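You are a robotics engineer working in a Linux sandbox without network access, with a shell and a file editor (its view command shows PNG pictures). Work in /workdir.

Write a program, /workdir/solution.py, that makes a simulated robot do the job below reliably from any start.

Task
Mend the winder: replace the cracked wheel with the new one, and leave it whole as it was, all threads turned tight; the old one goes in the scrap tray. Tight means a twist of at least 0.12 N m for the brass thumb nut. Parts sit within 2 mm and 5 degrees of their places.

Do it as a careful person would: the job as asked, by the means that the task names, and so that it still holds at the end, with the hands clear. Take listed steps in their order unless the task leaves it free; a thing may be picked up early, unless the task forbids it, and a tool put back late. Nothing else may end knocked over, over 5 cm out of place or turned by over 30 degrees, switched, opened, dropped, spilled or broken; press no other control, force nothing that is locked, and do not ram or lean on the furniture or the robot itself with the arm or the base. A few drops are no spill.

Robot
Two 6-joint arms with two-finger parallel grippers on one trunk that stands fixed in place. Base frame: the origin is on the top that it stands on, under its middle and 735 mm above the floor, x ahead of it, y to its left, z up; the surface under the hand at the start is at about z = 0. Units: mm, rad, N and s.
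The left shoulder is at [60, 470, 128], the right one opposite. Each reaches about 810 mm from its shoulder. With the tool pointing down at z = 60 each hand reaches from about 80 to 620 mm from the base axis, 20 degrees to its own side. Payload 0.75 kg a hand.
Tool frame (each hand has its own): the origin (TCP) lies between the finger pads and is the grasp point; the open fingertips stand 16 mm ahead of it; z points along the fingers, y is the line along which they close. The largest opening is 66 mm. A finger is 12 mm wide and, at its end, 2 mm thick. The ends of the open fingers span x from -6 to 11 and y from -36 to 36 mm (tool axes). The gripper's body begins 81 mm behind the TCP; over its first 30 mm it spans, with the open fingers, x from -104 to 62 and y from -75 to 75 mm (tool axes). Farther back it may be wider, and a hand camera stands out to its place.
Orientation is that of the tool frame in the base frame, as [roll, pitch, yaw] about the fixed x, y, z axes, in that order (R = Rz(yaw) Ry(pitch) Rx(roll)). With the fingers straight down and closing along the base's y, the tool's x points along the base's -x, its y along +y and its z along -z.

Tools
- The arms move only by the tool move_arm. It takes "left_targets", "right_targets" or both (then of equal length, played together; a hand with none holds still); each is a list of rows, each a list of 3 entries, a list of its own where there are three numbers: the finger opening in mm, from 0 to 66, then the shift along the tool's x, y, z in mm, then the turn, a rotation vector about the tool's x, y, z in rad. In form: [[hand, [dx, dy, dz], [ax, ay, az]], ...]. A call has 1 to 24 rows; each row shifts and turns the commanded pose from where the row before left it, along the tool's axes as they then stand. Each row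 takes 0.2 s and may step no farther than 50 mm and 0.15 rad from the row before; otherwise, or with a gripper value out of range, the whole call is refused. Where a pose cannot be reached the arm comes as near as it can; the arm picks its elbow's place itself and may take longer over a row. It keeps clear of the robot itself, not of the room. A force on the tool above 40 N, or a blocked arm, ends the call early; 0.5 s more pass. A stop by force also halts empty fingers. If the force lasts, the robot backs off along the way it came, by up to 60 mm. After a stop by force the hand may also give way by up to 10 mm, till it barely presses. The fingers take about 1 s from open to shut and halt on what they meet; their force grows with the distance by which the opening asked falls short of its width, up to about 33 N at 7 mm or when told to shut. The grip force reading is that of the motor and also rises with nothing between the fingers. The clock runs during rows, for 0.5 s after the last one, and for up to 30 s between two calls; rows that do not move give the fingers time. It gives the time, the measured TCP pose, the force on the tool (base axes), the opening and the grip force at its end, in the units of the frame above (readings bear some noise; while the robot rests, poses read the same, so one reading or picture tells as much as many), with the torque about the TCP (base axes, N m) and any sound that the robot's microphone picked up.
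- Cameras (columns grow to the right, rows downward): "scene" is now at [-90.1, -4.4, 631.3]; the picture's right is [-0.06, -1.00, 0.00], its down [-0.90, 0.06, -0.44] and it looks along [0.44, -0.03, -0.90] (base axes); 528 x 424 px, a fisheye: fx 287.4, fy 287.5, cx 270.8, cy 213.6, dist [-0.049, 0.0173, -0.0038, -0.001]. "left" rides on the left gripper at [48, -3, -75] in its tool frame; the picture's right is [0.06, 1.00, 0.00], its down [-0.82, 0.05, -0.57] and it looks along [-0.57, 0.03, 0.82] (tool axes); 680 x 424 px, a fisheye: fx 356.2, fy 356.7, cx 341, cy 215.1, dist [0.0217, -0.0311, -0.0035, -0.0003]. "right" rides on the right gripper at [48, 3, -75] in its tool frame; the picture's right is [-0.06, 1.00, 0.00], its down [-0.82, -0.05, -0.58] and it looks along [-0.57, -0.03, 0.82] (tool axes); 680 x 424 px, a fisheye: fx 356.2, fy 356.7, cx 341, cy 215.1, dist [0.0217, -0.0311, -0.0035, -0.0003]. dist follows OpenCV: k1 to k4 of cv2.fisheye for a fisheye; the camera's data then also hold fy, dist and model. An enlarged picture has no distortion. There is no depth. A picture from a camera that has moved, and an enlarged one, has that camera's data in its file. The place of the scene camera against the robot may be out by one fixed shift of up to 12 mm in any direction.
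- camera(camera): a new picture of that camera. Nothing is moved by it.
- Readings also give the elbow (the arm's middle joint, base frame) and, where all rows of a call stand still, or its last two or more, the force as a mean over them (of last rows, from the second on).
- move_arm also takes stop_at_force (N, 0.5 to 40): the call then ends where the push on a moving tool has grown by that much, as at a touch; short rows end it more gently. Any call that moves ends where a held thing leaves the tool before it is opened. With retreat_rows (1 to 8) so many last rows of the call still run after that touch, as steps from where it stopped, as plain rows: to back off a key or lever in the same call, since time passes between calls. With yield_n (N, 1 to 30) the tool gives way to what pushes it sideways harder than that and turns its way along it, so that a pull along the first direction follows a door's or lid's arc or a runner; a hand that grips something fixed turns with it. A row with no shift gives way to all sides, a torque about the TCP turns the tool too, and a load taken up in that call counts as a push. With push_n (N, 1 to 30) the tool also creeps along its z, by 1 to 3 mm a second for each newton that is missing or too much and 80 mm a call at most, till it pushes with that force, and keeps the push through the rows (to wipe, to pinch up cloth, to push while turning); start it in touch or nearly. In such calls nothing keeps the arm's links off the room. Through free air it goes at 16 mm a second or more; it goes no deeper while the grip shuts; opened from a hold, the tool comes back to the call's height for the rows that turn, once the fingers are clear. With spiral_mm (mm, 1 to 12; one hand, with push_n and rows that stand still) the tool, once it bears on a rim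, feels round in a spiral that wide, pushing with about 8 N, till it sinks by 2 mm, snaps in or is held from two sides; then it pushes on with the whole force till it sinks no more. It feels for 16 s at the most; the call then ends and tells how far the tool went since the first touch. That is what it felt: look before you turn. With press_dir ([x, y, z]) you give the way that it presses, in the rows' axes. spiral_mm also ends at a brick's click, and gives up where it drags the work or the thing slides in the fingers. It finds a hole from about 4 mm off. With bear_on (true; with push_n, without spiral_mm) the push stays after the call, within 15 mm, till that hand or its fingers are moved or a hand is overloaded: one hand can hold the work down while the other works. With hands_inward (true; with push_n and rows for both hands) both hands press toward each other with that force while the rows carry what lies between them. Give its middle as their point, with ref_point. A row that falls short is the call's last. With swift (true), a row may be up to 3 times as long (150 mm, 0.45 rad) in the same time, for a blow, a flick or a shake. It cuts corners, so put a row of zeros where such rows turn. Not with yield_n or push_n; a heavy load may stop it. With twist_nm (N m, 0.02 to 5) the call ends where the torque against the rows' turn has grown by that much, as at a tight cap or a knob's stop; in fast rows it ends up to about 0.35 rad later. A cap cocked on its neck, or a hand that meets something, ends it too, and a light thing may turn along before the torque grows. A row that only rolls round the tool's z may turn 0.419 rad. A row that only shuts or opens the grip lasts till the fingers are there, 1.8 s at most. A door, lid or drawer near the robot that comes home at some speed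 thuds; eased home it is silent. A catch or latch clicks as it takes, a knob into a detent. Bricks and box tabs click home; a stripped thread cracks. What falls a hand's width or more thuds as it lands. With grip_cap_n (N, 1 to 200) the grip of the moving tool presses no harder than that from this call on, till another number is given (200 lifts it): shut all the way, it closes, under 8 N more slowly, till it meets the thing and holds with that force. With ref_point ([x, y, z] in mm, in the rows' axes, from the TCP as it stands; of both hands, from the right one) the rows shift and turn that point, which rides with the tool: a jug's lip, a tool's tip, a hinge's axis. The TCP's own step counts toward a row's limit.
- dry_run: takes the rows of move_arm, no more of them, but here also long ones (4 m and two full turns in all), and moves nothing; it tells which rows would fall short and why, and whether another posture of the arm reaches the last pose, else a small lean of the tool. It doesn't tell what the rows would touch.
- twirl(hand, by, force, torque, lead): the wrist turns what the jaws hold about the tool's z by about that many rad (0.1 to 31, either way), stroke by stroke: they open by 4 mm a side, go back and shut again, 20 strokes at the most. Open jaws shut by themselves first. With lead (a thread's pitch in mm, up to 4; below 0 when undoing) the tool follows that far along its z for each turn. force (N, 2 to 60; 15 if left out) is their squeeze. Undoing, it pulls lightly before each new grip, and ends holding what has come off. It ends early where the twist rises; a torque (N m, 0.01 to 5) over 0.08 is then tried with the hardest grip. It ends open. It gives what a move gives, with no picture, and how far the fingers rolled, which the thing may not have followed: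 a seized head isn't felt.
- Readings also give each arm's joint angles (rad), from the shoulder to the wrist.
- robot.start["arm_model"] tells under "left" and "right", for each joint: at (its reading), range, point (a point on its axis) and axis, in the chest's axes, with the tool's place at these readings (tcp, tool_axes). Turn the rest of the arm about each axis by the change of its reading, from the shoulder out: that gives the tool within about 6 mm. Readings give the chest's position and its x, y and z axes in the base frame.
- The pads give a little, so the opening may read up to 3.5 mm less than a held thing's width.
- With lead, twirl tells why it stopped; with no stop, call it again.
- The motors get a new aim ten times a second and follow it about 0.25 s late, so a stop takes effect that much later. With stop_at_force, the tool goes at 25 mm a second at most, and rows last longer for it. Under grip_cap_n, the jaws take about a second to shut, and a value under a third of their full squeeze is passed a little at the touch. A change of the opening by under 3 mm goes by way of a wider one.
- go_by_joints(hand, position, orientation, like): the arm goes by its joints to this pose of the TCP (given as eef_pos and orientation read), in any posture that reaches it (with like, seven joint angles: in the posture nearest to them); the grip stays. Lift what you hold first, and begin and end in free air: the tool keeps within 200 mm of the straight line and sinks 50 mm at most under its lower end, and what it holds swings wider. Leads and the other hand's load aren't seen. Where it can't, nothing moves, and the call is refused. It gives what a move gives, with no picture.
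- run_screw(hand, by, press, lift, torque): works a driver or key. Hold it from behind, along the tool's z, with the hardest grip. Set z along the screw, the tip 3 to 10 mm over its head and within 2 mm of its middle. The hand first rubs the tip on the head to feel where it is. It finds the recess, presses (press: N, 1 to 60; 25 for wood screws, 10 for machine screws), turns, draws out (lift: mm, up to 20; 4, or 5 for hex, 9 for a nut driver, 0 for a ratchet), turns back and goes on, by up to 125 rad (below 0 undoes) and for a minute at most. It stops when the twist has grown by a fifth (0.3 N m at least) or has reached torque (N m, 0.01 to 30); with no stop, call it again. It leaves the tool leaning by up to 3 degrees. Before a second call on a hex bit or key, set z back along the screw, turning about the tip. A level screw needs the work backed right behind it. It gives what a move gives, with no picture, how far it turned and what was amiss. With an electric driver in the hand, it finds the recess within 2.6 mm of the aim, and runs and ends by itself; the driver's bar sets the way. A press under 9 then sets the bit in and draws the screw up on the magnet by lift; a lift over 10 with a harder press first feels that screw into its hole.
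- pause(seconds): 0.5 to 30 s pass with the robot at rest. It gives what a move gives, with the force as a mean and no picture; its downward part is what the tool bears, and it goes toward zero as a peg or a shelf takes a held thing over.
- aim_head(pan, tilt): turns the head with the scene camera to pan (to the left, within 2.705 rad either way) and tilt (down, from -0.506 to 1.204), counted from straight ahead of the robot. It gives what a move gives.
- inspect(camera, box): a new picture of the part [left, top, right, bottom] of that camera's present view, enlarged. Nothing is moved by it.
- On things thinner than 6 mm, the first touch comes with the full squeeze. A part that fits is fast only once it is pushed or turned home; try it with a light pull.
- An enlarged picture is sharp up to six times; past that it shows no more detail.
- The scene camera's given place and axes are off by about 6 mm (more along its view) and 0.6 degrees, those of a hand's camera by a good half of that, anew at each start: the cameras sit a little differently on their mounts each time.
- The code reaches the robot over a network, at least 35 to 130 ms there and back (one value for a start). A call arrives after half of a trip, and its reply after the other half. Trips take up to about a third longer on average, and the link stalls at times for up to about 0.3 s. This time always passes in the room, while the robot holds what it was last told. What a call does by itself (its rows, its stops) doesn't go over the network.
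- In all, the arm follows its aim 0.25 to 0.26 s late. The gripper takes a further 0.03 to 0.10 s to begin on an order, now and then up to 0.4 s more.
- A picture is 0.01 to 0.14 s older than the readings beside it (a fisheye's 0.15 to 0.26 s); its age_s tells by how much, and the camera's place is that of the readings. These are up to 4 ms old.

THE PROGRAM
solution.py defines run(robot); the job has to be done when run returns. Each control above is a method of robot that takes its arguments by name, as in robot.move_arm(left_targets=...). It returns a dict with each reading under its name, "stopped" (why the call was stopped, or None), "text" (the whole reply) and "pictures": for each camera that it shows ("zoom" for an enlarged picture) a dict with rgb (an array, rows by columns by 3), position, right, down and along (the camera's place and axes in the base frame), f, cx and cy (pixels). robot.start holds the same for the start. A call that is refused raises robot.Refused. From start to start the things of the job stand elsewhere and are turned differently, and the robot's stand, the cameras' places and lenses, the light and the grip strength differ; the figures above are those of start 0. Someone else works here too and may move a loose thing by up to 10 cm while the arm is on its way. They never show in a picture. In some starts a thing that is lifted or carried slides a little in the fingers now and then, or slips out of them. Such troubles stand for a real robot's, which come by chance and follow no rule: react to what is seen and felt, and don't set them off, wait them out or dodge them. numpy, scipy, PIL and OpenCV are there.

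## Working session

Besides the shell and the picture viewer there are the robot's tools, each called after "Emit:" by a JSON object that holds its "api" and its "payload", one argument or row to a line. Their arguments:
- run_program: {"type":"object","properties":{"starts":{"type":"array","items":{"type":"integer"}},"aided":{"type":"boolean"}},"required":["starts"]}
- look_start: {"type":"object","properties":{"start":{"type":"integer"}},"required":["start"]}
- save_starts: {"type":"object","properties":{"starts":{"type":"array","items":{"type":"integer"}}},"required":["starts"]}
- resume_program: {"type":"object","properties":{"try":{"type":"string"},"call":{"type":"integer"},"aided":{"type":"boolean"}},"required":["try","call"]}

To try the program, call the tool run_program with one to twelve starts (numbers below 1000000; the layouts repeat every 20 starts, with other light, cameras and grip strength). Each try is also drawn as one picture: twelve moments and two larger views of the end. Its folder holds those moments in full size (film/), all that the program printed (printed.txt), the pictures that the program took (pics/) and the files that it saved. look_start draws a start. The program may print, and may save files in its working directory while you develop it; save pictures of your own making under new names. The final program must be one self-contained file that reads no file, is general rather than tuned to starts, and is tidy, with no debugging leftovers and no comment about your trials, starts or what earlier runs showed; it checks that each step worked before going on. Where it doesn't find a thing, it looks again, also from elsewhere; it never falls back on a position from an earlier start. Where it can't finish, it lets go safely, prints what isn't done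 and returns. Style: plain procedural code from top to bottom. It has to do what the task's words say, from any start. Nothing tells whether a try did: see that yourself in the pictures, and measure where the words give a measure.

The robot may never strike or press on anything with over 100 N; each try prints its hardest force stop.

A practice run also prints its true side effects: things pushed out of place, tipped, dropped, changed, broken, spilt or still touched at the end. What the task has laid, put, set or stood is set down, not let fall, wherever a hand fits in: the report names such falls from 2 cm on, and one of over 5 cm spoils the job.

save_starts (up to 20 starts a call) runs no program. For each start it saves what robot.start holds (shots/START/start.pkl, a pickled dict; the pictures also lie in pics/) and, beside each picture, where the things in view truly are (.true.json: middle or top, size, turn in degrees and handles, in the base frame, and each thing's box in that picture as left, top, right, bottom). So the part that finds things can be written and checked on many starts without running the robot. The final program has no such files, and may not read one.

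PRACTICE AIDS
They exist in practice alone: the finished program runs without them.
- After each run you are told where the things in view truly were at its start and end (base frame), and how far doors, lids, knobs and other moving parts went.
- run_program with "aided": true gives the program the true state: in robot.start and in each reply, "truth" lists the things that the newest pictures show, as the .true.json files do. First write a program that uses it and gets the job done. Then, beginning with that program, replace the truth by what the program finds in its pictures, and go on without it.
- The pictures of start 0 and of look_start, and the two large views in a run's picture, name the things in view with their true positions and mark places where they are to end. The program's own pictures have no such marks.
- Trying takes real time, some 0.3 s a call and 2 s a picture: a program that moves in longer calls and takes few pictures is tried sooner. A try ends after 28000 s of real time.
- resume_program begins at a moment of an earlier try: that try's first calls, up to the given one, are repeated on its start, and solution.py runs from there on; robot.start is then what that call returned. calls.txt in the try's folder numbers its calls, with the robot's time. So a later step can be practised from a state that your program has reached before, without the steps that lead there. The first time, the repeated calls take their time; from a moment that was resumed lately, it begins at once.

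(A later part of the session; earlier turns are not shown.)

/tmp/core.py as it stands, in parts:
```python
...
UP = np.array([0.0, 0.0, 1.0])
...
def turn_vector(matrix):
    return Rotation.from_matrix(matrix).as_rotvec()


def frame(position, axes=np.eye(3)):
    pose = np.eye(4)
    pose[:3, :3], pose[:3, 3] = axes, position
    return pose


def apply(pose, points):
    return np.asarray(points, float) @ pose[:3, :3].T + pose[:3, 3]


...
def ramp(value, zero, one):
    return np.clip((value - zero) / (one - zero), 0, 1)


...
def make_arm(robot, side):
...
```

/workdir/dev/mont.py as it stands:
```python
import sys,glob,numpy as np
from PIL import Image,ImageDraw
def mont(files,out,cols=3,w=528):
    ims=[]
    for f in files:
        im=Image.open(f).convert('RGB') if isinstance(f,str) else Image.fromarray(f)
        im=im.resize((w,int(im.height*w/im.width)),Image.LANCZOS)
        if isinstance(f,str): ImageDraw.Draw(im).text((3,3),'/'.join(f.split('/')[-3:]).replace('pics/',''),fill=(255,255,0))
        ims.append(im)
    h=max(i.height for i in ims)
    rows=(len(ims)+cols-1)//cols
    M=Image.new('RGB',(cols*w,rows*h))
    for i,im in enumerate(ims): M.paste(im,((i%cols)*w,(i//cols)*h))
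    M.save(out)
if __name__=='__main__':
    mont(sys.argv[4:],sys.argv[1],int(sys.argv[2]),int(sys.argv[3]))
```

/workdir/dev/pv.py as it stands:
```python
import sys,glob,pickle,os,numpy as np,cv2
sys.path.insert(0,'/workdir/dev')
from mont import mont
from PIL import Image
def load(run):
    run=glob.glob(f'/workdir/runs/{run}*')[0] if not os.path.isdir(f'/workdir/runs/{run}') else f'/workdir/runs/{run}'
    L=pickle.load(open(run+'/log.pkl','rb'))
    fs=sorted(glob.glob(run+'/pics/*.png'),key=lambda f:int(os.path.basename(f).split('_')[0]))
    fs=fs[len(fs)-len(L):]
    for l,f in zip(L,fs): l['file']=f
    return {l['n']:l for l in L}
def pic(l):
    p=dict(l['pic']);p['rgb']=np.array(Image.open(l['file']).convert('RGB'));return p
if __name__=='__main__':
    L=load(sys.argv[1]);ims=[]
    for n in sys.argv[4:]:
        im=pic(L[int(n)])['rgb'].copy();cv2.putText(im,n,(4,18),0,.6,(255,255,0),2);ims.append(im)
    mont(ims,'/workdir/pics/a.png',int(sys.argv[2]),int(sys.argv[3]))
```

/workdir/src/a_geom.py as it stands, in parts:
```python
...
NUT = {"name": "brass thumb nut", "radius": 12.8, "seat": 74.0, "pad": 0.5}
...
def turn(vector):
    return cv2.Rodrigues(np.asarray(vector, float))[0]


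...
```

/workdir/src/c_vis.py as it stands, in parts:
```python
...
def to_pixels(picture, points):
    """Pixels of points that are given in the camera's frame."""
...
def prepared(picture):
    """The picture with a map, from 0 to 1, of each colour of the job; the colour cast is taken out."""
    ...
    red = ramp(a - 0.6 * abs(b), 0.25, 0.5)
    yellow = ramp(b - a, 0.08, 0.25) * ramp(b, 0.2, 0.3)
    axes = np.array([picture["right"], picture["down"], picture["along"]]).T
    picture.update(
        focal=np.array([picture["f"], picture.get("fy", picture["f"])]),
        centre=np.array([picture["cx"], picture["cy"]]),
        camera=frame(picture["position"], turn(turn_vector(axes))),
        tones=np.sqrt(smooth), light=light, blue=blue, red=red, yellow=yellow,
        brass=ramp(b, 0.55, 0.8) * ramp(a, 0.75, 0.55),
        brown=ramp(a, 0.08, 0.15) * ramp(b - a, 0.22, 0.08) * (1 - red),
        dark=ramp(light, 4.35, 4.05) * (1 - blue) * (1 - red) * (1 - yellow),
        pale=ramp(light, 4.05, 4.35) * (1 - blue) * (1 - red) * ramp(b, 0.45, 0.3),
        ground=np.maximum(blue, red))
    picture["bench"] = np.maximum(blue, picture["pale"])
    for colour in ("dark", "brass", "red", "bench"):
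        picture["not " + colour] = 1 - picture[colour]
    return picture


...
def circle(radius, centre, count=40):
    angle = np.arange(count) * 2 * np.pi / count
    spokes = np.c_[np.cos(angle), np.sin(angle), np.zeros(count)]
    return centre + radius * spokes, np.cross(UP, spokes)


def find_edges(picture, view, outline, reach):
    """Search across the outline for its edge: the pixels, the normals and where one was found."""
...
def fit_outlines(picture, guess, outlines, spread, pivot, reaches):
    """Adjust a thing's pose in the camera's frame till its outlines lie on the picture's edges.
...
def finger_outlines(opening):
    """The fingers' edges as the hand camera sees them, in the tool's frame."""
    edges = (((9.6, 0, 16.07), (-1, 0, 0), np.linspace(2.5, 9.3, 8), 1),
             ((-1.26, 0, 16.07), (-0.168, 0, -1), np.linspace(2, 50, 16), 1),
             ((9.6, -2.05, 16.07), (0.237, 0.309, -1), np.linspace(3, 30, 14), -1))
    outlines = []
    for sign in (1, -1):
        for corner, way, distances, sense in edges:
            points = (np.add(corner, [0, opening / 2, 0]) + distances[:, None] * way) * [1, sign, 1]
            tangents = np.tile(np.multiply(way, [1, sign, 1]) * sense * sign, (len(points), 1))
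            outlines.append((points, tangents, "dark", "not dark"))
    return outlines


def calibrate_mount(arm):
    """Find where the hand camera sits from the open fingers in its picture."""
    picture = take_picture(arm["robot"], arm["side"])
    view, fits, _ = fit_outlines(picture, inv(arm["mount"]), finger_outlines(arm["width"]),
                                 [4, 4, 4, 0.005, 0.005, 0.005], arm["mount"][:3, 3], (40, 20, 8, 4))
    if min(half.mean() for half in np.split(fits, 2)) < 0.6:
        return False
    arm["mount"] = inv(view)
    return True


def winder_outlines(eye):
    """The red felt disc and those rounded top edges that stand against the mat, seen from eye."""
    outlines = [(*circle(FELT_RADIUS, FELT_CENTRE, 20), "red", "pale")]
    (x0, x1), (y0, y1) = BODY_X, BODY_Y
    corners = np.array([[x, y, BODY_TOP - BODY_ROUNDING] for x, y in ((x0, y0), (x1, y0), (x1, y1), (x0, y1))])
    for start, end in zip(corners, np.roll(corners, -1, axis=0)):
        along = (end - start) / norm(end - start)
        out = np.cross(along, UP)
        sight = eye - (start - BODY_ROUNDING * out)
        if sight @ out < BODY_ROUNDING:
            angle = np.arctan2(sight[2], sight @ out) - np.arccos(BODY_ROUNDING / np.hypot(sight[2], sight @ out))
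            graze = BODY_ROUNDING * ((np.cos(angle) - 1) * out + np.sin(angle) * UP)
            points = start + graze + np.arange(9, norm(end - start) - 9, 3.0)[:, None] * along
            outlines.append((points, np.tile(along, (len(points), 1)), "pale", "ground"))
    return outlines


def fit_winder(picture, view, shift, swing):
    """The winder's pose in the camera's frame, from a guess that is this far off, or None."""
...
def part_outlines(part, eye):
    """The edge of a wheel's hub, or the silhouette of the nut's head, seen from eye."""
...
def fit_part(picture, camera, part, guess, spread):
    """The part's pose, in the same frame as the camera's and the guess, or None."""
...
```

```bash
cd /workdir; grep -v "^  #.*[0-9]r g" runs/012_start5/log.txt | grep -v "cam left$\|cam right$" | cut -c1-170 | head -150
```

```text
  #1 1.30 aim_head R {'pan': 0, 'tilt': 1.1} [305.0, -178.0, 236.7] F [1.1, 2.1, 1.6] Tz 0.01 w 66.00 0.00  
  #6 cam scene bench(280, -15, 51, -75, 0) new(317, 186, 13, 75, 0) brass(271, -12, 81, -75, 0) cracked(271, -12, 66, -75, 0) scrap(295, -182, 18, -92, 0) winder(297, -7,
  #7 ins scene
survey 0.55 0.87 [266.42 -19.41] -75.60 [ 291. -189.] 428.46
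mount True
mount True
  #10 ins scene
find brass thumb nut 0.79 [272.6  -19.18  55.  ] 0.93 [278.45 -20.32  55.55]
  #11 ins scene
find cracked wheel 0.42 [267.68 -19.02  59.7 ] 0.83 [266.33 -19.76  59.4 ]
  #12 ins scene
find new wheel 0.77 [312.38 177.23   6.  ] 1.00 [312.74 177.02   6.06]
  #15 cam left winder(584, 9, 133, -87, 0)
   loc 124 [0.3 0.3 0.3] tcp [  9.   -4.  156.7] tilt [-1.3  4.2] yaw -173 jump [ -3.5 -10.3  -0.2]
   loc 118 [0.5 0.4 0.4] tcp [  8.6  -3.7 153.2] tilt [ 2.6 -0. ] yaw -34 jump [-0.3 -8.3 -0.5]
   loc 111 [0.4 0.3 0.3] tcp [ -1.9  -1.3 132.2] tilt [0.  0.1] yaw -38 jump [-0.5  0.2  0.4]
   loc 109 [0.3 0.3 0.3] tcp [  0.1   1.  112.3] tilt [-0.   0.4] yaw -39 jump [-0.4 -0.1 -0. ]
   loc 71 [0.7 0.3 0.2] tcp [ 2.4  0.2 94.9] tilt [0.3 0.2] yaw 179 jump [-0.2 -1.5 -0.2]
   loc 74 [0.7 0.3 0.1] tcp [ 0.9  0.6 95. ] tilt [-0.2  0.1] yaw 178 jump [ 0.4 -0.2  0.1]
   NUT 0.72 [ 0.14  0.08 73.48]
  #37 cam right brass(271, -12, 81, -148, 0)
   loc 73 [0.7 0.3 0.2] tcp [ 0.9  1.3 95. ] tilt [-0.5  0.1] yaw 178 jump [-0.2  0.4 -0.2]
   loc 75 [0.7 0.3 0.1] tcp [ 0.3 -0.2 95. ] tilt [-0.7 -0.3] yaw 178 jump [ 0.2 -0.4 -0.1]
   NUT 0.63 [ 0.14  0.04 74.11]
  #44 cam right brass(271, -12, 82, 135, 0)
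   loc 74 [0.7 0.2 0.1] tcp [-0.1 -0.6 94.6] tilt [-0.9 -0.5] yaw 179 jump [0.1 0.2 0.1]
   loc 76 [0.7 0.3 0.1] tcp [ 0.   0.4 96.6] tilt [0.  0.5] yaw 177 jump [-0.2 -0.1 -0.1]
   NUT 0.68 [ 0.06  0.12 75.46]
  #52 cam right brass(271, -12, 83, 61, 0)
   loc 75 [0.7 0.3 0.2] tcp [-0.9  1.1 97.2] tilt [-0.1  0.6] yaw 178 jump [-0.   0.1  0.1]
   loc 77 [0.7 0.3 0.1] tcp [-0.3  0.  97.1] tilt [0.  0.5] yaw 177 jump [ 0.1 -0.2 -0.1]
   NUT 0.83 [ 0.09  0.   76.38]
  #59 cam right brass(271, -12, 84, -15, 0)
   loc 72 [0.7 0.3 0.2] tcp [-0.   0.5 96.2] tilt [-0.2  0.5] yaw 178 jump [-0.   0.1  0.1]
   loc 77 [0.7 0.3 0.1] tcp [-0.2  0.1 96.2] tilt [-0.1  0.3] yaw 177 jump [-0.5  0.   0. ]
   NUT 0.75 [ 0.1   0.1  76.66]
  #65 cam right brass(271, -12, 84, -89, 0)
   loc 73 [0.7 0.3 0.2] tcp [ 0.1 -0.2 95.9] tilt [-0.1  0.5] yaw 178 jump [ 0.3 -0.   0.1]
   loc 76 [0.7 0.3 0.1] tcp [ 0.1 -0.2 95.9] tilt [-0.1  0.4] yaw 177 jump [-0.1 -0.1  0. ]
   NUT 0.77 [ 0.11  0.09 77.37]
  #71 cam right brass(271, -12, 85, -167, 0)
   loc 74 [0.7 0.3 0.1] tcp [ 0.8 -0.4 96.4] tilt [0.  0.3] yaw 178 jump [ 0.4 -0.2 -0.1]
   loc 75 [0.7 0.3 0.2] tcp [-1.  -0.2 96.4] tilt [-0.3  0.4] yaw 177 jump [-0.5  0.4  0. ]
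   NUT 0.68 [ 0.21  0.03 77.9 ]
  #81 cam right brass(271, -12, 86, 119, 0)
   loc 72 [0.7 0.3 0.2] tcp [ 0.7  0.2 95.4] tilt [0.  0.5] yaw 178 jump [ 0.2 -0.4  0.1]
   loc 77 [0.7 0.3 0.1] tcp [-1.1  0.1 96.4] tilt [0.  0.1] yaw 177 jump [-0.   0.3 -0.2]
   NUT 0.68 [ 0.18  0.15 78.94]
  #87 cam right brass(271, -12, 87, 44, 1)
   loc 77 [0.4 0.2 0.1] tcp [-1.   1.4 96.8] tilt [0.2 0.4] yaw 102 jump [-0.8  0.6  0.3]
held 0.70 (array([-1.87, -0.06, 18.19]), array([-0.51,  0.07]))
  #89 cam right brass(271, -12, 90, 44, 1)
   loc 73 [0.5 0.2 0.2] tcp [ -0.6   0.9 100. ] tilt [0.4 0.2] yaw 102 jump [-0.2 -0.3 -0.1]
held 0.85 (array([-2.14,  0.03, 18.6 ]), array([-0.72,  0.14]))
  #93 cam right brass(236, 42, 97, -41, 2)
   loc 68 [0.3 0.4 0.3] tcp [-59.5 -19.3 107.7] tilt [-0.6 -0.8] yaw 18 jump [0.4 0.3 0.4]
held 0.68 (array([-2.53, -0.04, 18.88]), array([-0.09,  0.12]))
  #96 cam right brass(237, 41, 67, -41, 1)
  #98 cam right brass(237, 41, 62, -41, 0)
  #102 cam scene
  #103 ins scene
survey 0.57 0.85 [266.44 -19.19] -75.58 [ 291. -189.] 428.44
  #104 ins scene
find brass thumb nut 0.82 [230.4   34.53  55.  ] 0.87 [232.87  33.87  54.76]
plan 0.40 ('right', 0.0, array([-103.5 , -123.95]))
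   loc 117 [0.5 0.4 0.4] tcp [ -5.7   1.7 156. ] tilt [1.3 0. ] yaw -29 jump [-0.4  1.2 -0.9]
   loc 103 [0.4 0.3 0.2] tcp [ -4.5   1.2 111.5] tilt [ 0.  -0.3] yaw -28 jump [0.7 0.  0.6]
   loc 99 [0.4 0.2 0.2] tcp [-3.4  1.2 93.9] tilt [-0.4  0.4] yaw -28 jump [-0.2 -0.3 -0.1]
  #115 cam right cracked(271, -12, 71, -75, 0)
   loc 93 [0.4 0.2 0.2] tcp [-3.5  1.2 80.9] tilt [-0.1 -0.5] yaw -28 jump [-0.2 -0.2  0.1]
held 1.00 (array([ 3.77, -0.11, 16.47]), array([-0.53,  0.46]))
  #117 cam right cracked(271, -12, 76, -75, 0)
   loc 95 [0.4 0.2 0.2] tcp [-3.7  1.7 86.3] tilt [-0.4 -0.3] yaw -28 jump [ 0.2 -0.1 -0. ]
held 1.00 (array([ 3.74, -0.1 , 16.48]), array([-0.51,  0.46]))
  #119 cam right cracked(271, -13, 94, -75, 0)
   loc 94 [0.4 0.3 0.2] tcp [ -2.9   1.3 104.3] tilt [-0.5 -0.5] yaw -28 jump [ 0.2  0.3 -0.2]
held 1.00 (array([ 3.75, -0.11, 16.46]), array([-0.46,  0.48]))
  #123 cam right cracked(297, -182, 50, -96, 0)
held 1.00 (array([ 3.71, -0.11, 16.55]), array([-0.39,  0.47]))
  #126 cam right cracked(299, -182, 17, -96, 0)
  #132 cam scene
  #133 ins scene
survey 0.57 0.66 [266.43 -19.2 ] -75.61 [ 291. -189.] 428.44
  #134 ins scene
find cracked wheel 0.81 [ 293.19 -188.51   10.  ] 1.00 [ 293.67 -190.44   10.06]
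  #135 ins scene
find new wheel 0.79 [312.38 177.23   6.  ] 1.00 [312.74 177.03   6.05]
plan 0.53 ('left', 0.0, array([133.77, 114.99]))
see new wheel 0.95 1.00 (array([308.08, 181.32,   7.37]), array([0.09, 0.16]))
see new wheel 0.95 1.00 (array([308.09, 181.8 ,   6.86]), array([-0.03,  0.27]))
see new wheel 0.95 1.00 (array([307.9 , 182.15,   6.58]), array([0.18, 0.1 ]))
see new wheel 0.83 1.00 (array([307.97, 182.15,   6.75]), array([0.06, 0.12]))
  #147 cam left new(273, -12, 116, 57, 0)
   loc 102 [0.3 0.3 0.2] tcp [  4.2   2.7 128.9] tilt [-0.   0.7] yaw -169 jump [-0.  -0.4  0.4]
held 1.00 (array([ 4.37, -0.01, 19.34]), array([-0.12,  0.29]))
   part at [ -0.15   2.09 109.52] [ 0.11 -0.41]
  #149 cam left new(272, -14, 97, 57, 0)
   loc 96 [0.3 0.2 0.2] tcp [  6.    1.3 110.3] tilt [0.1 0.3] yaw -169 jump [ 0.1 -0.  -0.1]
held 1.00 (array([ 4.36, -0.02, 19.37]), array([-0.11,  0.36]))
   part at [ 1.73  0.63 90.93] [-0.1   0.08]
  #157 cam left new(271, -12, 81, 56, 1)
   loc 94 [0.2 0.2 0.1] tcp [ 4.2  0.7 94.2] tilt [-0.9  0.1] yaw -170 jump [ 0.1 -0.1 -0.2]
held 1.00 (array([ 4.36, -0.02, 19.36]), array([-0.12,  0.37]))
   part at [-0.41 -0.07 74.9 ] [0.9  0.32]
   loc 94 [0.2 0.2 0.1] tcp [ 4.2  0.7 94.2] tilt [-0.8  0.1] yaw -170 jump [-0. -0. -0.]
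held 1.00 (array([ 4.38, -0.02, 19.34]), array([-0.16,  0.39]))
   part at [-0.42 -0.08 74.92] [0.93 0.35]
  #160 cam left new(271, -13, 79, 56, 1)
   loc 92 [0.2 0.2 0.1] tcp [ 5.6  0.8 92.5] tilt [-0.6  0.1] yaw -170 jump [ 0.1 -0.1  0.1]
held 1.00 (array([ 4.39, -0.03, 19.33]), array([-0.16,  0.41]))
   part at [ 1.06  0.07 73.22] [0.65 0.3 ]
  #164 cam left new(271, -12, 74, 56, 1)
   loc 92 [0.2 0.2 0.1] tcp [ 4.   0.5 87.5] tilt [-0.8 -0. ] yaw -170 jump [-0.1  0.   0.1]
held 1.00 (array([ 4.38, -0.03, 19.34]), array([-0.16,  0.41]))
   part at [-0.62 -0.3  68.22] [0.92 0.43]
   loc 91 [0.2 0.2 0.1] tcp [ 4.   0.5 87.5] tilt [-0.8 -0. ] yaw -170 jump [-0.  0. -0.]
held 1.00 (array([ 4.38, -0.02, 19.35]), array([-0.15,  0.39]))
   part at [-0.62 -0.3  68.2 ] [0.91 0.42]
  #168 cam left new(271, -12, 66, 56, 1)
   loc 83 [0.2 0.2 0.1] tcp [ 4.3  0.7 79.4] tilt [-0.8  0.1] yaw -170 jump [ 0.1  0.2 -0.1]
held 1.00 (array([ 4.37, -0.02, 19.36]), array([-0.15,  0.39]))
   part at [-0.26 -0.01 60.06] [0.85 0.28]
   loc 83 [0.2 0.2 0.1] tcp [ 4.3  0.7 79.4] tilt [-0.8  0.1] yaw -170 jump [ 0. -0.  0.]
held 1.00 (array([ 4.39, -0.03, 19.34]), array([-0.16,  0.39]))
   part at [-0.24 -0.02 60.07] [0.86 0.27]
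  #171 cam left new(271, -12, 66, 56, 0)
   loc 89 [0.2 0.2 0.1] tcp [ 4.   0.6 77.4] tilt [-1.   0.1] yaw -170 jump [-0.2 -0.2  0. ]
  #175 cam scene
  #176 ins scene
survey 0.57 0.66 [266.43 -19.23] -75.59 [ 291. -189.] 428.40
  #177 ins scene
find new wheel 0.57 [265.78 -19.02  59.7 ] 1.00 [266.02 -19.88  59.87]
  #178 ins scene
find brass thumb nut 0.80 [230.4   34.53  55.  ] 0.88 [232.91  33.84  54.75]
plan 0.53 ('left', 0.0, array([114.  , 114.99]))
   loc 95 [0.2 0.2 0.3] tcp [-59.9 -16.3 137.9] tilt [-1.4  0.6] yaw -170 jump [ 1.7  0.4 -0.1]
see brass thumb nut 0.99 0.68 (array([233.68,  32.15,  50.1 ]), array([-0.18,  0.16]))
   loc 94 [0.2 0.2 0.2] tcp [-55.9 -19.6 117.1] tilt [ 0.2 -0.1] yaw -171 jump [ 0.1 -0.4  0.3]
see brass thumb nut 0.99 0.67 (array([234.75,  30.19,  46.25]), array([-0.38, -0.07]))
   loc 65 [0.2 0.3 0.2] tcp [-54.3 -18.9  85. ] tilt [0.1 0.2] yaw -171 jump [-0.4 -0.  -0.2]
see brass thumb nut 0.99 0.55 None
   loc 110 [0.4 0.4 0.3] tcp [ -4.  -1. 133.] tilt [-3.4  0.9] yaw -27 jump [-1.2  0.5 -0.3]
held 0.05 None
   loc 109 [0.3 0.3 0.1] tcp [ -1.5   0.2 128.5] tilt [-3.3  0.2] yaw 48 jump [-0.1 -0.6  0.3]
   NUT 0.00 None
   loc 110 [0.4 0.3 0.3] tcp [ -2.5   0.2 129.5] tilt [-3.3  0.6] yaw -27 jump [ 0.4  0.2 -0.4]
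   loc 98 [0.4 0.3 0.2] tcp [-0.4  0.4 99.1] tilt [-0.1 -0.7] yaw -26 jump [0.1 0.2 0.7]
   NUT 0.00 None
   loc 106 [0.3 0.2 0.1] tcp [ 0.3  0.7 97.6] tilt [-0.2 -1.1] yaw 49 jump [-0.3 -0.6 -0.2]
   NUT 0.00 None
```

```bash
cd /workdir && grep -n "cam left" runs/012_start5/log.txt | awk '{print $2}' | tr '\n' ' ' | cut -c1-300; echo; grep -v "cam left$\|cam right$" runs/012_start16/log.txt | cut -c1-150 | sed -n '18,50p;88,125p'
```

```text
#8 #15 #137 #139 #141 #143 #147 #149 #157 #158 #160 #164 #165 #168 #169 #171 #180 #182 #184 #188 #190 #193 #196 #199 #202 #204 #207 #210 #215 #218 #221 #222 #225 #228 #231 #234 #237 #239 #266 #269 #270 #297 #300 #302 #329 #332 #334 

  #14 14.60 1r g66 [0. 0. 0.] R  [321.5, 11.1, 155.5] F [-5.4, -10.9, -3.6] Tz -0.05 w 66.10 0.10  
  #15 cam right winder(597, -4, 133, -90, 0)
   loc 135 [0.6 0.2 0.4] tcp [ 64.3 -29.4 158.3] tilt [ 1.4 -2.1] yaw -15 jump [4.4 2.1 2.8]
  #16 18.20 14r g66 [317.6 -98.4 -60.6] R  [220.1, -308.4, 217.6] F [1.7, 4.2, 1.3] Tz -0.04 w 66.10 0.00  
  #17 19.00 1r g66 [0. 0. 0.] R  [219.6, -308.8, 217.1] F [2.7, 3.1, 1.7] Tz -0.05 w 66.10 0.00  
  #18 22.70 15r g40 [-254.3  -55.9   62.6] L  [356.6, 78.6, 157.0] F [-6.0, 7.2, -2.3] Tz 0.05 w 39.90 0.00  
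   loc 119 [0.4 0.4 0.5] tcp [ -0.7   0.  152.7] tilt [ 0.9 -1.9] yaw -137 jump [ 2.2 -2.1 -4.3]
  #20 24.50 5r g40 [ 0.2 -0.4 24. ] L  [357.6, 74.9, 137.4] F [-1.5, 0.9, 1.5] Tz 0.07 w 39.90 0.10  
   loc 107 [0.3 0.3 0.3] tcp [  3.1   1.1 133.3] tilt [0.3 0.2] yaw -140 jump [ 0.1 -0.5  0.4]
  #22 26.30 5r g40 [ 2.5  3.5 23.4] L  [356.8, 76.3, 115.9] F [0.6, -1.7, 2.0] Tz -0.01 w 39.90 0.00  
   loc 80 [0.3 0.3 0.3] tcp [  2.1  -0.2 112.3] tilt [0.5 0.3] yaw -140 jump [-0.3 -0.6  0.5]
  #24 28.30 6r g40 [ 0.8  0.6 16.8] L  [357.8, 77.5, 99.4] F [0.8, -1.4, 2.1] Tz -0.06 w 39.90 0.10  
  #25 29.10 1r g40 [ 0.5 -0.9 -4.8] L  [356.9, 78.6, 99.2] F [0.6, -0.1, -0.4] Tz -0.05 w 39.90 0.10  
  #26 31.20 7r g40 [0. 0. 0.] L  [375.3, 86.9, 102.3] F [8.4, -5.5, 4.5] Tz 0.28 w 40.20 0.40  
  #27 cam left bench(363, 63, 55, -97, 5) brass(353, 70, 84, -97, 5) cracked(355, 70, 69, -97, 5)
   loc 66 [0.4 0.3 0.2] tcp [-20.6   8.3  94.5] tilt [-1.5 -2. ] yaw 82 jump [-9.  11.6 -4.1]
  #28 33.60 8r g40 [-1.5 25.2  0. ] L  [352.0, 61.1, 102.2] F [-1.5, 4.5, 1.6] Tz 0.06 w 40.20 0.30  
  #29 35.40 6r g40 [ 12.9 -13.2  -3.8] L  [355.5, 60.5, 102.9] F [-4.5, 2.4, 1.9] Tz -0.02 w 39.90 0.10  
  #30 37.00 5r g40 [ 7.8 -9.1  0.5] L  [371.1, 68.8, 103.0] F [-1.7, 1.9, -1.0] Tz -0.02 w 39.90 0.10  
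  #31 38.40 4r g40 [-6.7  7.8 -0.9] L  [367.3, 67.1, 102.8] F [-2.2, 3.1, -0.5] Tz 0.01 w 39.90 0.00  
  #32 39.20 1r g40 [-0.8 -0.   0.8] L  [366.6, 67.6, 102.9] F [-2.5, 2.2, -0.6] Tz 0.06 w 39.90 0.10  
  #33 40.00 1r g40 [0.1 1.8 0. ] L  [365.5, 65.7, 102.9] F [-1.5, 2.2, 0.8] Tz 0.04 w 39.90 0.10  
  #34 cam left bench(367, 63, 51, -97, 0) brass(360, 69, 81, -97, 0) cracked(360, 69, 66, -97, 0)
   loc 90 [0.3 0.2 0.1] tcp [-0.9 -3.2 97.8] tilt [1.1 3.1] yaw 75 jump [-2.8  1.5  3.1]
   NUT 0.83 [-0.04 -0.13 73.43]
  #35 41.50 1r g17 [0. 0. 0.] L  [365.1, 64.1, 102.9] F [0.7, -1.7, 0.4] Tz -0.01 w 17.10 0.10  
  #36 43.30 6r g17 [0. 0. 0.] L  [364.4, 66.0, 102.9] F [-3.6, 5.0, -1.5] Tz -0.07 w 17.10 0.10  
  #37 46.30 12r g17 [0. 0. 0.] L  [364.5, 65.8, 103.2] F [-3.3, 5.3, -1.4] Tz -0.03 w 17.10 0.00  
  #38 47.90 1r g40 [0. 0. 0.] L  [365.2, 66.4, 103.2] F [-1.2, 2.2, -1.0] Tz -0.02 w 39.90 0.10  
  #39 51.30 13r g40 [0. 0. 0.] L  [363.7, 63.3, 102.8] F [-0.5, 1.3, 0.1] Tz 0.08 w 39.90 0.00  
   loc 89 [0.3 0.2 0.1] tcp [ 2.1 -5.1 97.8] tilt [1.5 2.9] yaw 76 jump [-0.3 -0.5  0.1]
  #41 52.80 3r g40 [ 5.1 -5.1  5.9] L  [367.0, 66.8, 97.1] F [-5.5, 6.4, 0.1] Tz 0.06 w 39.90 0.00  
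  #42 53.90 2r g40 [ 2.2  0.9 -7.1] L  [369.2, 64.8, 101.2] F [-4.0, 6.2, -2.5] Tz 0.00 w 39.90 0.00  
  #76 97.60 1r g17 [0. 0. 0.] L  [372.0, 64.8, 101.5] F [0.9, -1.2, -0.2] Tz 0.03 w 16.40 0.60 stopped in row 1 (left hand): the held thing left the t
  #77 100.80 13r g17 [0. 0. 0.] L  [384.0, 73.2, 101.5] F [5.2, -1.0, 0.4] Tz 0.00 w 15.70 0.10  
  #78 102.80 1r g40 [0. 0. 0.] L  [394.5, 81.5, 102.1] F [1.4, 3.0, -0.4] Tz -0.03 w 38.80 0.10  
  #79 106.20 13r g40 [0. 0. 0.] L  [369.7, 64.4, 101.3] F [-1.0, 1.9, 0.0] Tz 0.04 w 39.20 0.00  
   loc 93 [0.3 0.2 0.1] tcp [-0.2  0.9 96.9] tilt [-0.3  0.7] yaw 74 jump [0.  0.2 0. ]
  #81 107.40 2r g40 [-0.1 -0.   5. ] L  [369.7, 65.5, 99.6] F [-5.5, 5.2, -1.1] Tz -0.08 w 39.20 0.00  
  #82 108.20 1r g40 [-1.2  2.5 -2. ] L  [369.0, 64.8, 99.7] F [-3.4, 5.7, -0.2] Tz -0.05 w 39.20 0.10  
   loc 88 [0.3 0.2 0.1] tcp [ 0.1  0.1 95.3] tilt [ 0.1 -0.3] yaw 76 jump [-0.1 -0.6 -0. ]
   NUT 0.83 [-0.14 -0.04 73.7 ]
  #84 109.40 1r g17 [0. 0. 0.] L  [372.5, 65.3, 99.5] F [2.8, -2.2, 1.6] Tz -0.05 w 16.40 0.50  
  #85 112.60 13r g17 [0. 0. 0.] L  [384.4, 76.9, 99.4] F [-1.3, 8.6, -0.8] Tz -0.08 w 15.70 0.10  
  #86 114.20 1r g40 [0. 0. 0.] L  [394.0, 81.8, 101.2] F [3.6, -0.6, 0.7] Tz -0.01 w 38.50 0.00  
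  #87 117.50 13r g40 [0. 0. 0.] L  [368.5, 63.5, 99.1] F [-3.8, 5.9, -1.7] Tz 0.05 w 39.20 0.00  
  #88 cam left bench(367, 62, 51, -97, 0) brass(360, 68, 81, -97, 0) cracked(360, 68, 66, -97, 0)
   loc 89 [0.3 0.2 0.1] tcp [ 1.1 -0.8 94.7] tilt [ 0.5 -0.4] yaw 78 jump [-0.5  0.3 -0. ]
  #89 119.20 4r g40 [  0.2   0.1 -10.2] L  [369.0, 65.4, 99.9] F [0.8, 0.3, -2.2] Tz 0.04 w 39.20 0.10  
  #90 120.00 1r g40 [ 1.2 -0.3 -1.8] L  [370.2, 65.9, 101.2] F [-1.0, 2.8, -3.0] Tz -0.03 w 39.20 0.00  
  #91 120.80 1r g40 [-1.2  1.6  3.2] L  [369.4, 63.8, 101.4] F [0.1, -0.3, -2.4] Tz 0.01 w 39.20 0.00  
  #92 121.60 1r g40 [-0.2 -1.5 -0. ] L  [369.9, 63.9, 101.6] F [3.0, -2.3, 0.1] Tz -0.05 w 39.20 0.00  
  #93 122.40 1r g40 [-0.8 -0.4  0.1] L  [369.7, 64.7, 101.7] F [0.9, -1.1, -1.3] Tz -0.05 w 39.20 0.00  
   loc 89 [0.3 0.2 0.1] tcp [-0.5  0.2 97.2] tilt [-0.1 -0.1] yaw 77 jump [-0.1  0.4 -0.1]
   NUT 0.88 [-0.23 -0.08 73.61]
  #95 123.80 1r g17 [0. 0. 0.] L  [370.5, 66.0, 102.8] F [0.4, 0.6, -1.6] Tz -0.05 w 16.10 0.00  
  #96 127.10 13r g17 [0. 0. 0.] L  [370.0, 65.0, 103.2] F [1.9, -1.3, -0.1] Tz -0.04 w 16.10 0.10  
  #97 128.40 1r g40 [0. 0. 0.] L  [369.2, 65.9, 103.6] F [-2.3, 5.4, -1.1] Tz -0.01 w 39.20 0.10  
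  #98 131.60 13r g40 [0. 0. 0.] L  [369.9, 64.8, 104.4] F [0.7, -0.6, -0.8] Tz 0.06 w 39.20 0.10  
   loc 87 [0.3 0.2 0.1] tcp [-0.2  0.5 99.8] tilt [-0. -0.] yaw 80 jump [ 0.  -0.3 -0.1]
  #100 132.60 1r g40 [-1.   0.1  3.2] L  [370.7, 64.2, 102.6] F [4.6, -5.2, 0.8] Tz 0.08 w 39.20 0.30  
  #101 133.40 1r g40 [-1.   0.4 -0.9] L  [369.5, 65.0, 102.3] F [1.9, -1.7, -0.7] Tz 0.02 w 39.20 0.00  
   loc 92 [0.3 0.2 0.1] tcp [-0.9  0.7 97.8] tilt [-0.   0.1] yaw 74 jump [0.7 0.4 0.1]
   NUT 0.83 [-0.19  0.05 73.89]
  #103 135.10 1r g17 [0. 0. 0.] L  [368.5, 65.1, 102.3] F [3.5, -3.7, 0.7] Tz 0.01 w 16.10 0.00  
  #104 138.30 13r g17 [0. 0. 0.] L  [367.2, 65.0, 102.5] F [0.3, -0.9, -0.3] Tz -0.04 w 16.10 0.00  
   loc 58 [0.7 0.3 0.2] tcp [-6.4  8.9 97.9] tilt [-0.3 -0.5] yaw -3 jump [10.8  5.1 -0.1]
held 0.15 None
  #106 140.50 7r g17 [  0.6  -1.1 -10.6] L  [367.6, 64.9, 106.0] F [4.4, -4.3, -1.0] Tz 0.01 w 16.10 0.10  
   loc 59 [0.7 0.3 0.2] tcp [ -6.4   8.2 101.2] tilt [-0.3 -0.1] yaw 0 jump [-1.1  0.2 -0.2]
held 0.18 None
```

```bash
cd /workdir && grep mount runs/012_start16/log.txt; python dev/pv.py 012_start16 3 520 8 23 27 34 83 94; cp pics/a.png pics/b.png;  python dev/pv.py 012_start5 3 520 180 182 184 93 143 157
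```

```text
mount False
mount True
```

View /workdir/pics/b.png

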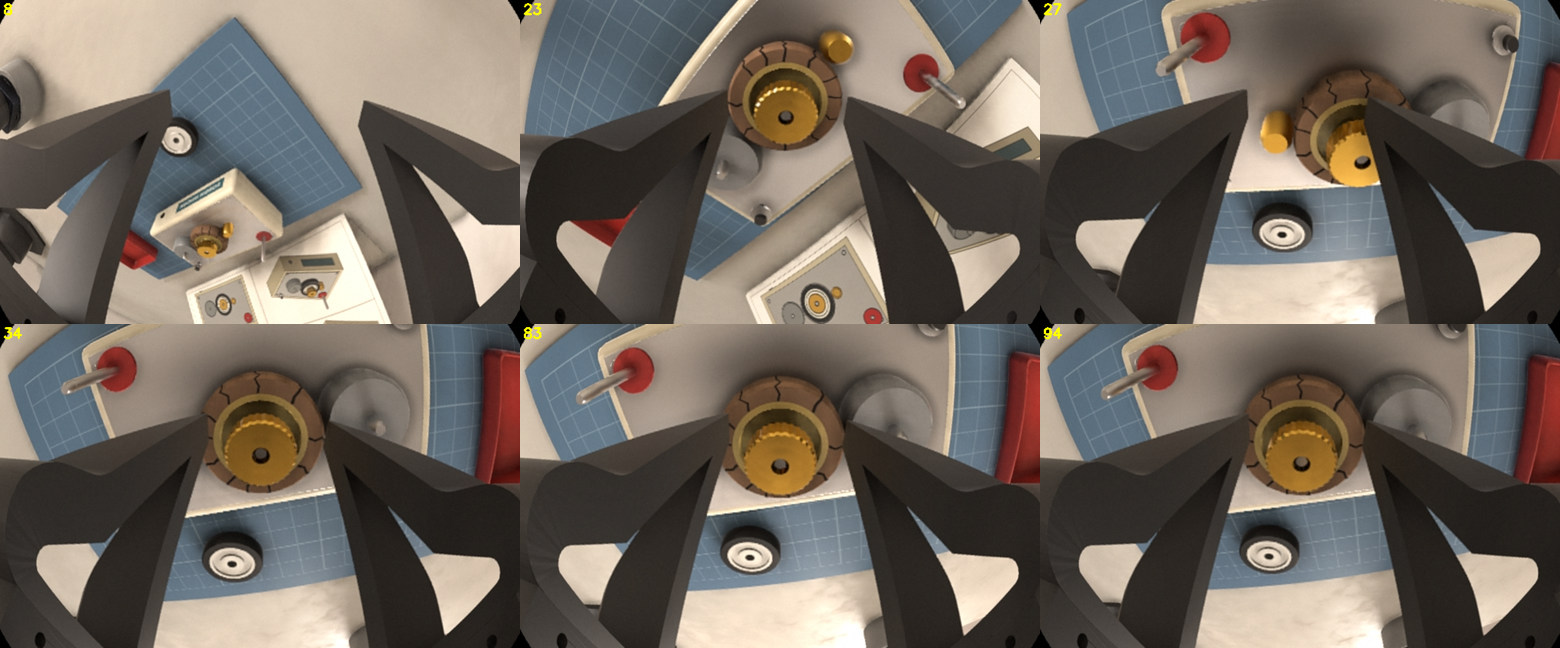

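View /workdir/pics/a.png

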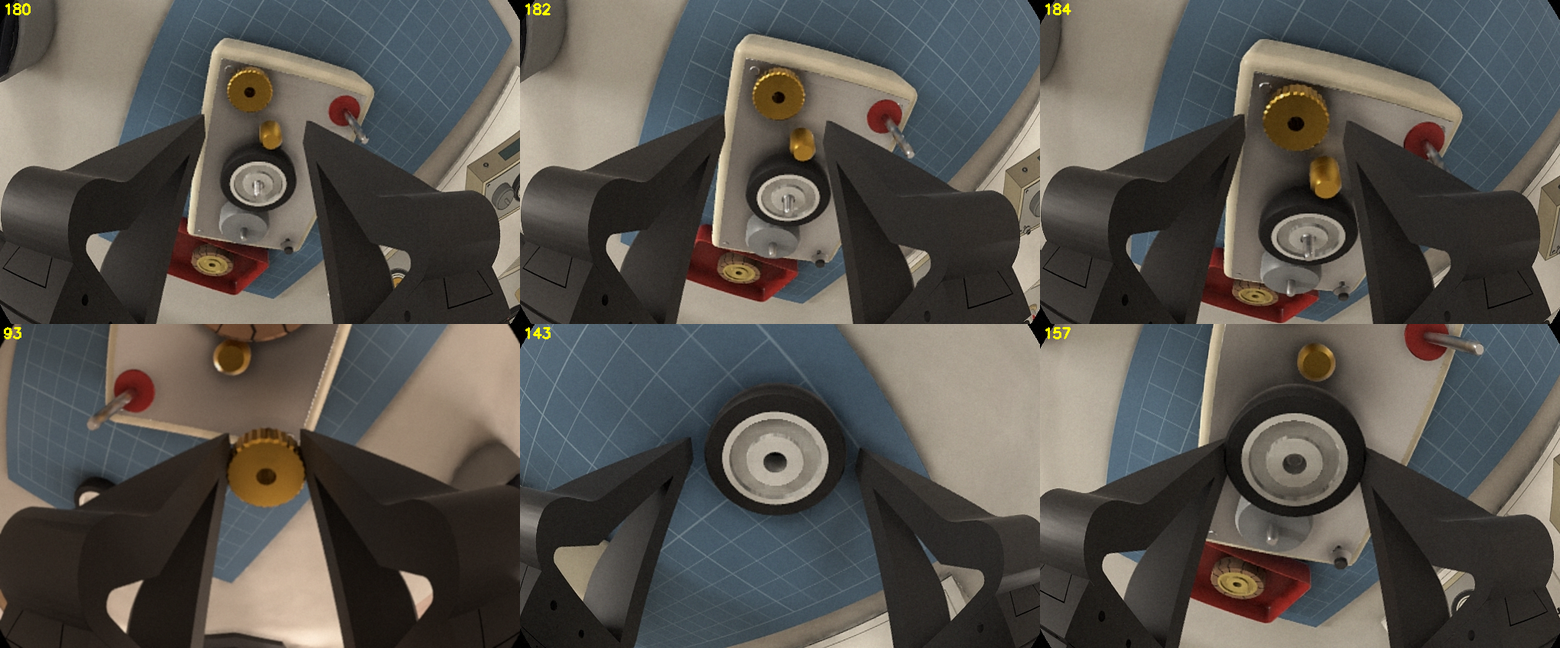

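```bash
cd /workdir && cat > dev/off.py <<'E'
import sys,json,pickle,time,os,glob
os.system('cat /workdir/src/[a-d]_*.py > /tmp/core.py')
sys.path[:0]=['/tmp','/workdir/dev']
import core
from core import *
core.log=lambda *a:None
from pv import load,pic
from mont import mont
np.set_printoptions(precision=2,suppress=True,linewidth=200)
def overlay(p,view,outlines,reach=None,box=None,k=2):
    im=cv2.resize(p['rgb'],None,fx=k,fy=k,interpolation=cv2.INTER_CUBIC)
    f=lambda u:tuple(int(round(v)) for v in (u+.5)*k-.5)
    U=[]
    for o in outlines:
        for u in to_pixels(p,apply(view,o[0])): cv2.circle(im,f(u),1,(0,255,0),-1);U.append(u)
        if reach:
            e,n,ok=find_edges(p,view,o,reach)
            for u in e[ok]: cv2.circle(im,f(u),1,(255,0,255),-1)
    if box:
        c=(np.mean(U,0)*k).astype(int);im=cv2.getRectSubPix(im,(2*box*k,2*box*k),tuple(map(float,c)))
    return im
def readpose(l):
    r=l['read'];s=l['cam']
    return frame(r[s+'_eef_pos'],Rotation.from_euler('xyz',r[s+'_orientation']).as_matrix())
E
python - <<'E'
c=open('/workdir/src/c_vis.py').read()
c=c.replace('''        brass=ramp(b, 0.55, 0.8) * ramp(a, 0.75, 0.55),
''','''        brass=cv2.morphologyEx(ramp(b, 0.55, 0.8) * ramp(a, 0.75, 0.55), cv2.MORPH_CLOSE,
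                               cv2.getStructuringElement(cv2.MORPH_ELLIPSE, (9, 9))),
        dim=ramp(np.percentile(light, 80) - light, 0.3, 0.6) * (1 - blue) * (1 - red),
''').replace('''("dark", "brass", "red", "bench")''','''("dark", "dim", "brass", "red", "bench")''').replace('''tangents, "dark", "not dark"))''','''tangents, "dim", "not dim"))''')
i=c.index('def calibrate_mount');j=c.index('def winder_outlines')
c=c[:i]+'''def fit_mount(picture, mount, opening):
    """Where the hand camera sits, from the open fingers in its picture, and how well they fit (0 to 1)."""
    best = mount, 0.0
    for depth in (0, 7, -7, 14, -14):
        view, fits, _ = fit_outlines(picture, frame(UP * depth) @ inv(mount), finger_outlines(opening),
                                     [4, 4, 4, 0.005, 0.005, 0.005], mount[:3, 3], (30, 15, 7, 4))
        if fits.mean() > best[1]:
            best = inv(view), fits.mean()
    return best


'''+c[j:]
open('/workdir/src/c_vis.py','w').write(c)
E
cat > /tmp/t2.py <<'E'
sys=__import__('sys');sys.path.insert(0,'/workdir/dev')
from off import *
class R: pass
out=[]
for s in range(20):
    r=R();r.start=st=pickle.load(open(f'/workdir/shots/{s}/start.pkl','rb'))
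    for side in('left','right'):
        a=make_arm(r,side);p=prepared(st['pictures'][side])
        m,q=fit_mount(p,a['mount'],a['width'])
        out.append('%d%s %s %.2f'%(s,side[0],(inv(a['mount'])@m)[:3,3].round(1),q))
for i in range(0,40,4): print(' | '.join(out[i:i+4]))
for run in('012_start16','012_start5','012_start3'):
    L=load(run)
    for n in(8,9):
        a=make_arm(r,L[n]['cam']);p=prepared(pic(L[n]));m,q=fit_mount(p,a['mount'],66)
        print(run,n,(inv(a['mount'])@m)[:3,3].round(1),q,np.degrees(turn_vector((inv(a['mount'])@m)[:3,:3])))
E
python /tmp/t2.py
```

```text
0l [-2.2 -0.2 -5. ] 0.92 | 0r [ 1.2 -1.5  0.8] 0.96 | 1l [-1.6 -0.8  0.5] 0.74 | 1r [ 1.8  1.1 -4.3] 0.88
2l [-0.2 -0.8 -0.8] 0.87 | 2r [-1.4  1.7  3.4] 0.89 | 3l [-0.3 -0.3 -4.7] 0.84 | 3r [-3.1  1.6  1.4] 0.87
4l [ 1.1 -0.4 -2. ] 0.92 | 4r [ 3.7 -0.6  3.4] 0.91 | 5l [ 2.6 -1.4 -5.1] 0.92 | 5r [-1.6 -0.7  6.2] 0.95
6l [-1.1 -0.8 -2.4] 0.89 | 6r [-0.1 -0.1 -0.1] 0.99 | 7l [ 2.4 -0.7 -0.7] 0.96 | 7r [ 4.2 -5.2  7.9] 0.88
8l [0.4 0.2 3.5] 0.95 | 8r [-1.8 -2.1  0.9] 0.97 | 9l [1.9 0.2 0.1] 0.87 | 9r [ 0.2 -1.6 -4.5] 0.95
10l [ 1.9 -2.   1.8] 0.92 | 10r [-1.7  2.7 -5.3] 0.92 | 11l [-0.1  2.4 -2.3] 0.95 | 11r [ 0.2  2.3 -2.3] 0.97
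12l [-3.1 -0.5  7. ] 0.83 | 12r [ 0.9  2.5 -1.4] 0.97 | 13l [ 0.2  3.8 -2.5] 0.86 | 13r [-1. -1.  1.] 0.82
14l [ 2.4 -0.   1.7] 0.89 | 14r [-0.9 -0.6 -1.6] 0.89 | 15l [-1.8 -1.  -2.4] 0.79 | 15r [-3.8  0.7  2.9] 0.75
16l [-1.7  2.9  9.9] 0.75 | 16r [-1.3  0.5 -3.4] 0.93 | 17l [-1.1  4.  -4.4] 0.93 | 17r [-0.2 -0.1  1.5] 0.89
18l [-0.2  0.9 -1. ] 0.96 | 18r [ 3.5 -1.6  0.7] 0.89 | 19l [-1.  -1.   6.9] 0.92 | 19r [ 0.1  0.9 -3.5] 0.92
012_start16 8 [-1.6  2.9  9.9] 0.8552631578947368 [-0.25 -0.17  0.04]
012_start16 9 [-1.2  0.5 -3.3] 0.9605263157894737 [ 0.14 -0.12  0.32]
012_start5 8 [ 2.6 -1.4 -5.1] 0.9605263157894737 [ 0.08  0.04 -0.49]
012_start5 9 [-1.6 -0.7  6.2] 0.881578947368421 [-0.18 -0.01  0.1 ]
012_start3 8 [-0.4 -0.2 -4.9] 0.9868421052631579 [ 0.15  0.1  -0.38]
012_start3 9 [-2.9  1.6  1.2] 0.9342105263157895 [-0.17 -0.21 -0.16]
```

```bash
cd /workdir && cat >> dev/off.py <<'E'
def truthW(l,L):
    T={}
    for k in L:
        if k<=l['n']: T.update({t['name']:t for t in L[k]['truth'] or []})
    w=T['bench winder'];R=turn(UP*np.radians(w['yaw']))
    return frame(np.array([*w['centre'][:2],0])-R@[5,8,0],R),T
def camW(l,L):
    """prepared picture and camera pose in the winder's frame"""
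    p=prepared(pic(l));W,T=truthW(l,L)
    v=fit_winder(p,inv(p['camera'])@W,20,.1)
    if v is not None: v=fit_winder(p,v,6,.03)
    return p,(None if v is None else inv(v)),W,T
E
cat > /tmp/t3.py <<'E'
sys=__import__('sys');sys.path.insert(0,'/workdir/dev')
from off import *
ims=[]
for run,ns in(('012_start5',(180,182,184,98,93,89,87)),('012_start16',(19,23,83))):
    L=load(run)
    for n in ns:
        p,cam,W,T=camW(L[n],L)
        pt=apply(inv(W),T['brass thumb nut']['centre'])-UP*7
        P=fit_part(p,cam,NUT,frame(pt),[3,3,3,.01,.01,1e-3])
        print(n,pt,p['part fit'],None if P is None else P[:3,3])
        v=inv(cam)@(P if P is not None else frame(pt))
        ims.append(overlay(p,v,part_outlines(NUT,inv(v)[:3,3]),3,62,3))
mont(ims,'/workdir/pics/a.png',5,330)
E
python /tmp/t3.py
```

```text
180 [-60.22 -19.04  55.  ] 0.6833333333333333 [-57.82 -18.96  49.92]
182 [-60.22 -19.04  55.  ] 0.6166666666666667 [-56.85 -18.6   48.45]
184 [-60.22 -19.04  55.  ] 0.6333333333333333 [-57.06 -18.84  50.38]
98 [-60.22 -19.04  55.  ] 0.6833333333333333 [-61.21 -19.58  53.62]
93 [-61.45 -19.75  90.  ] 0.7333333333333333 [-62.   -20.19  89.01]
89 [-0.23  0.08 83.  ] 0.8333333333333334 [ 0.02 -1.15 81.38]
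87 [-0.23  0.08 80.  ] 0.6666666666666666 [-0.61 -0.28 78.67]
19 [ 0.02 -0.67 74.  ] 0.6333333333333333 [-0.19  0.25 74.92]
23 [ 0.02 -0.67 74.  ] 0.8333333333333334 [-0.09  0.45 73.9 ]
83 [-0.1   0.32 74.  ] 0.8833333333333333 [-0.17 -0.24 73.37]
```

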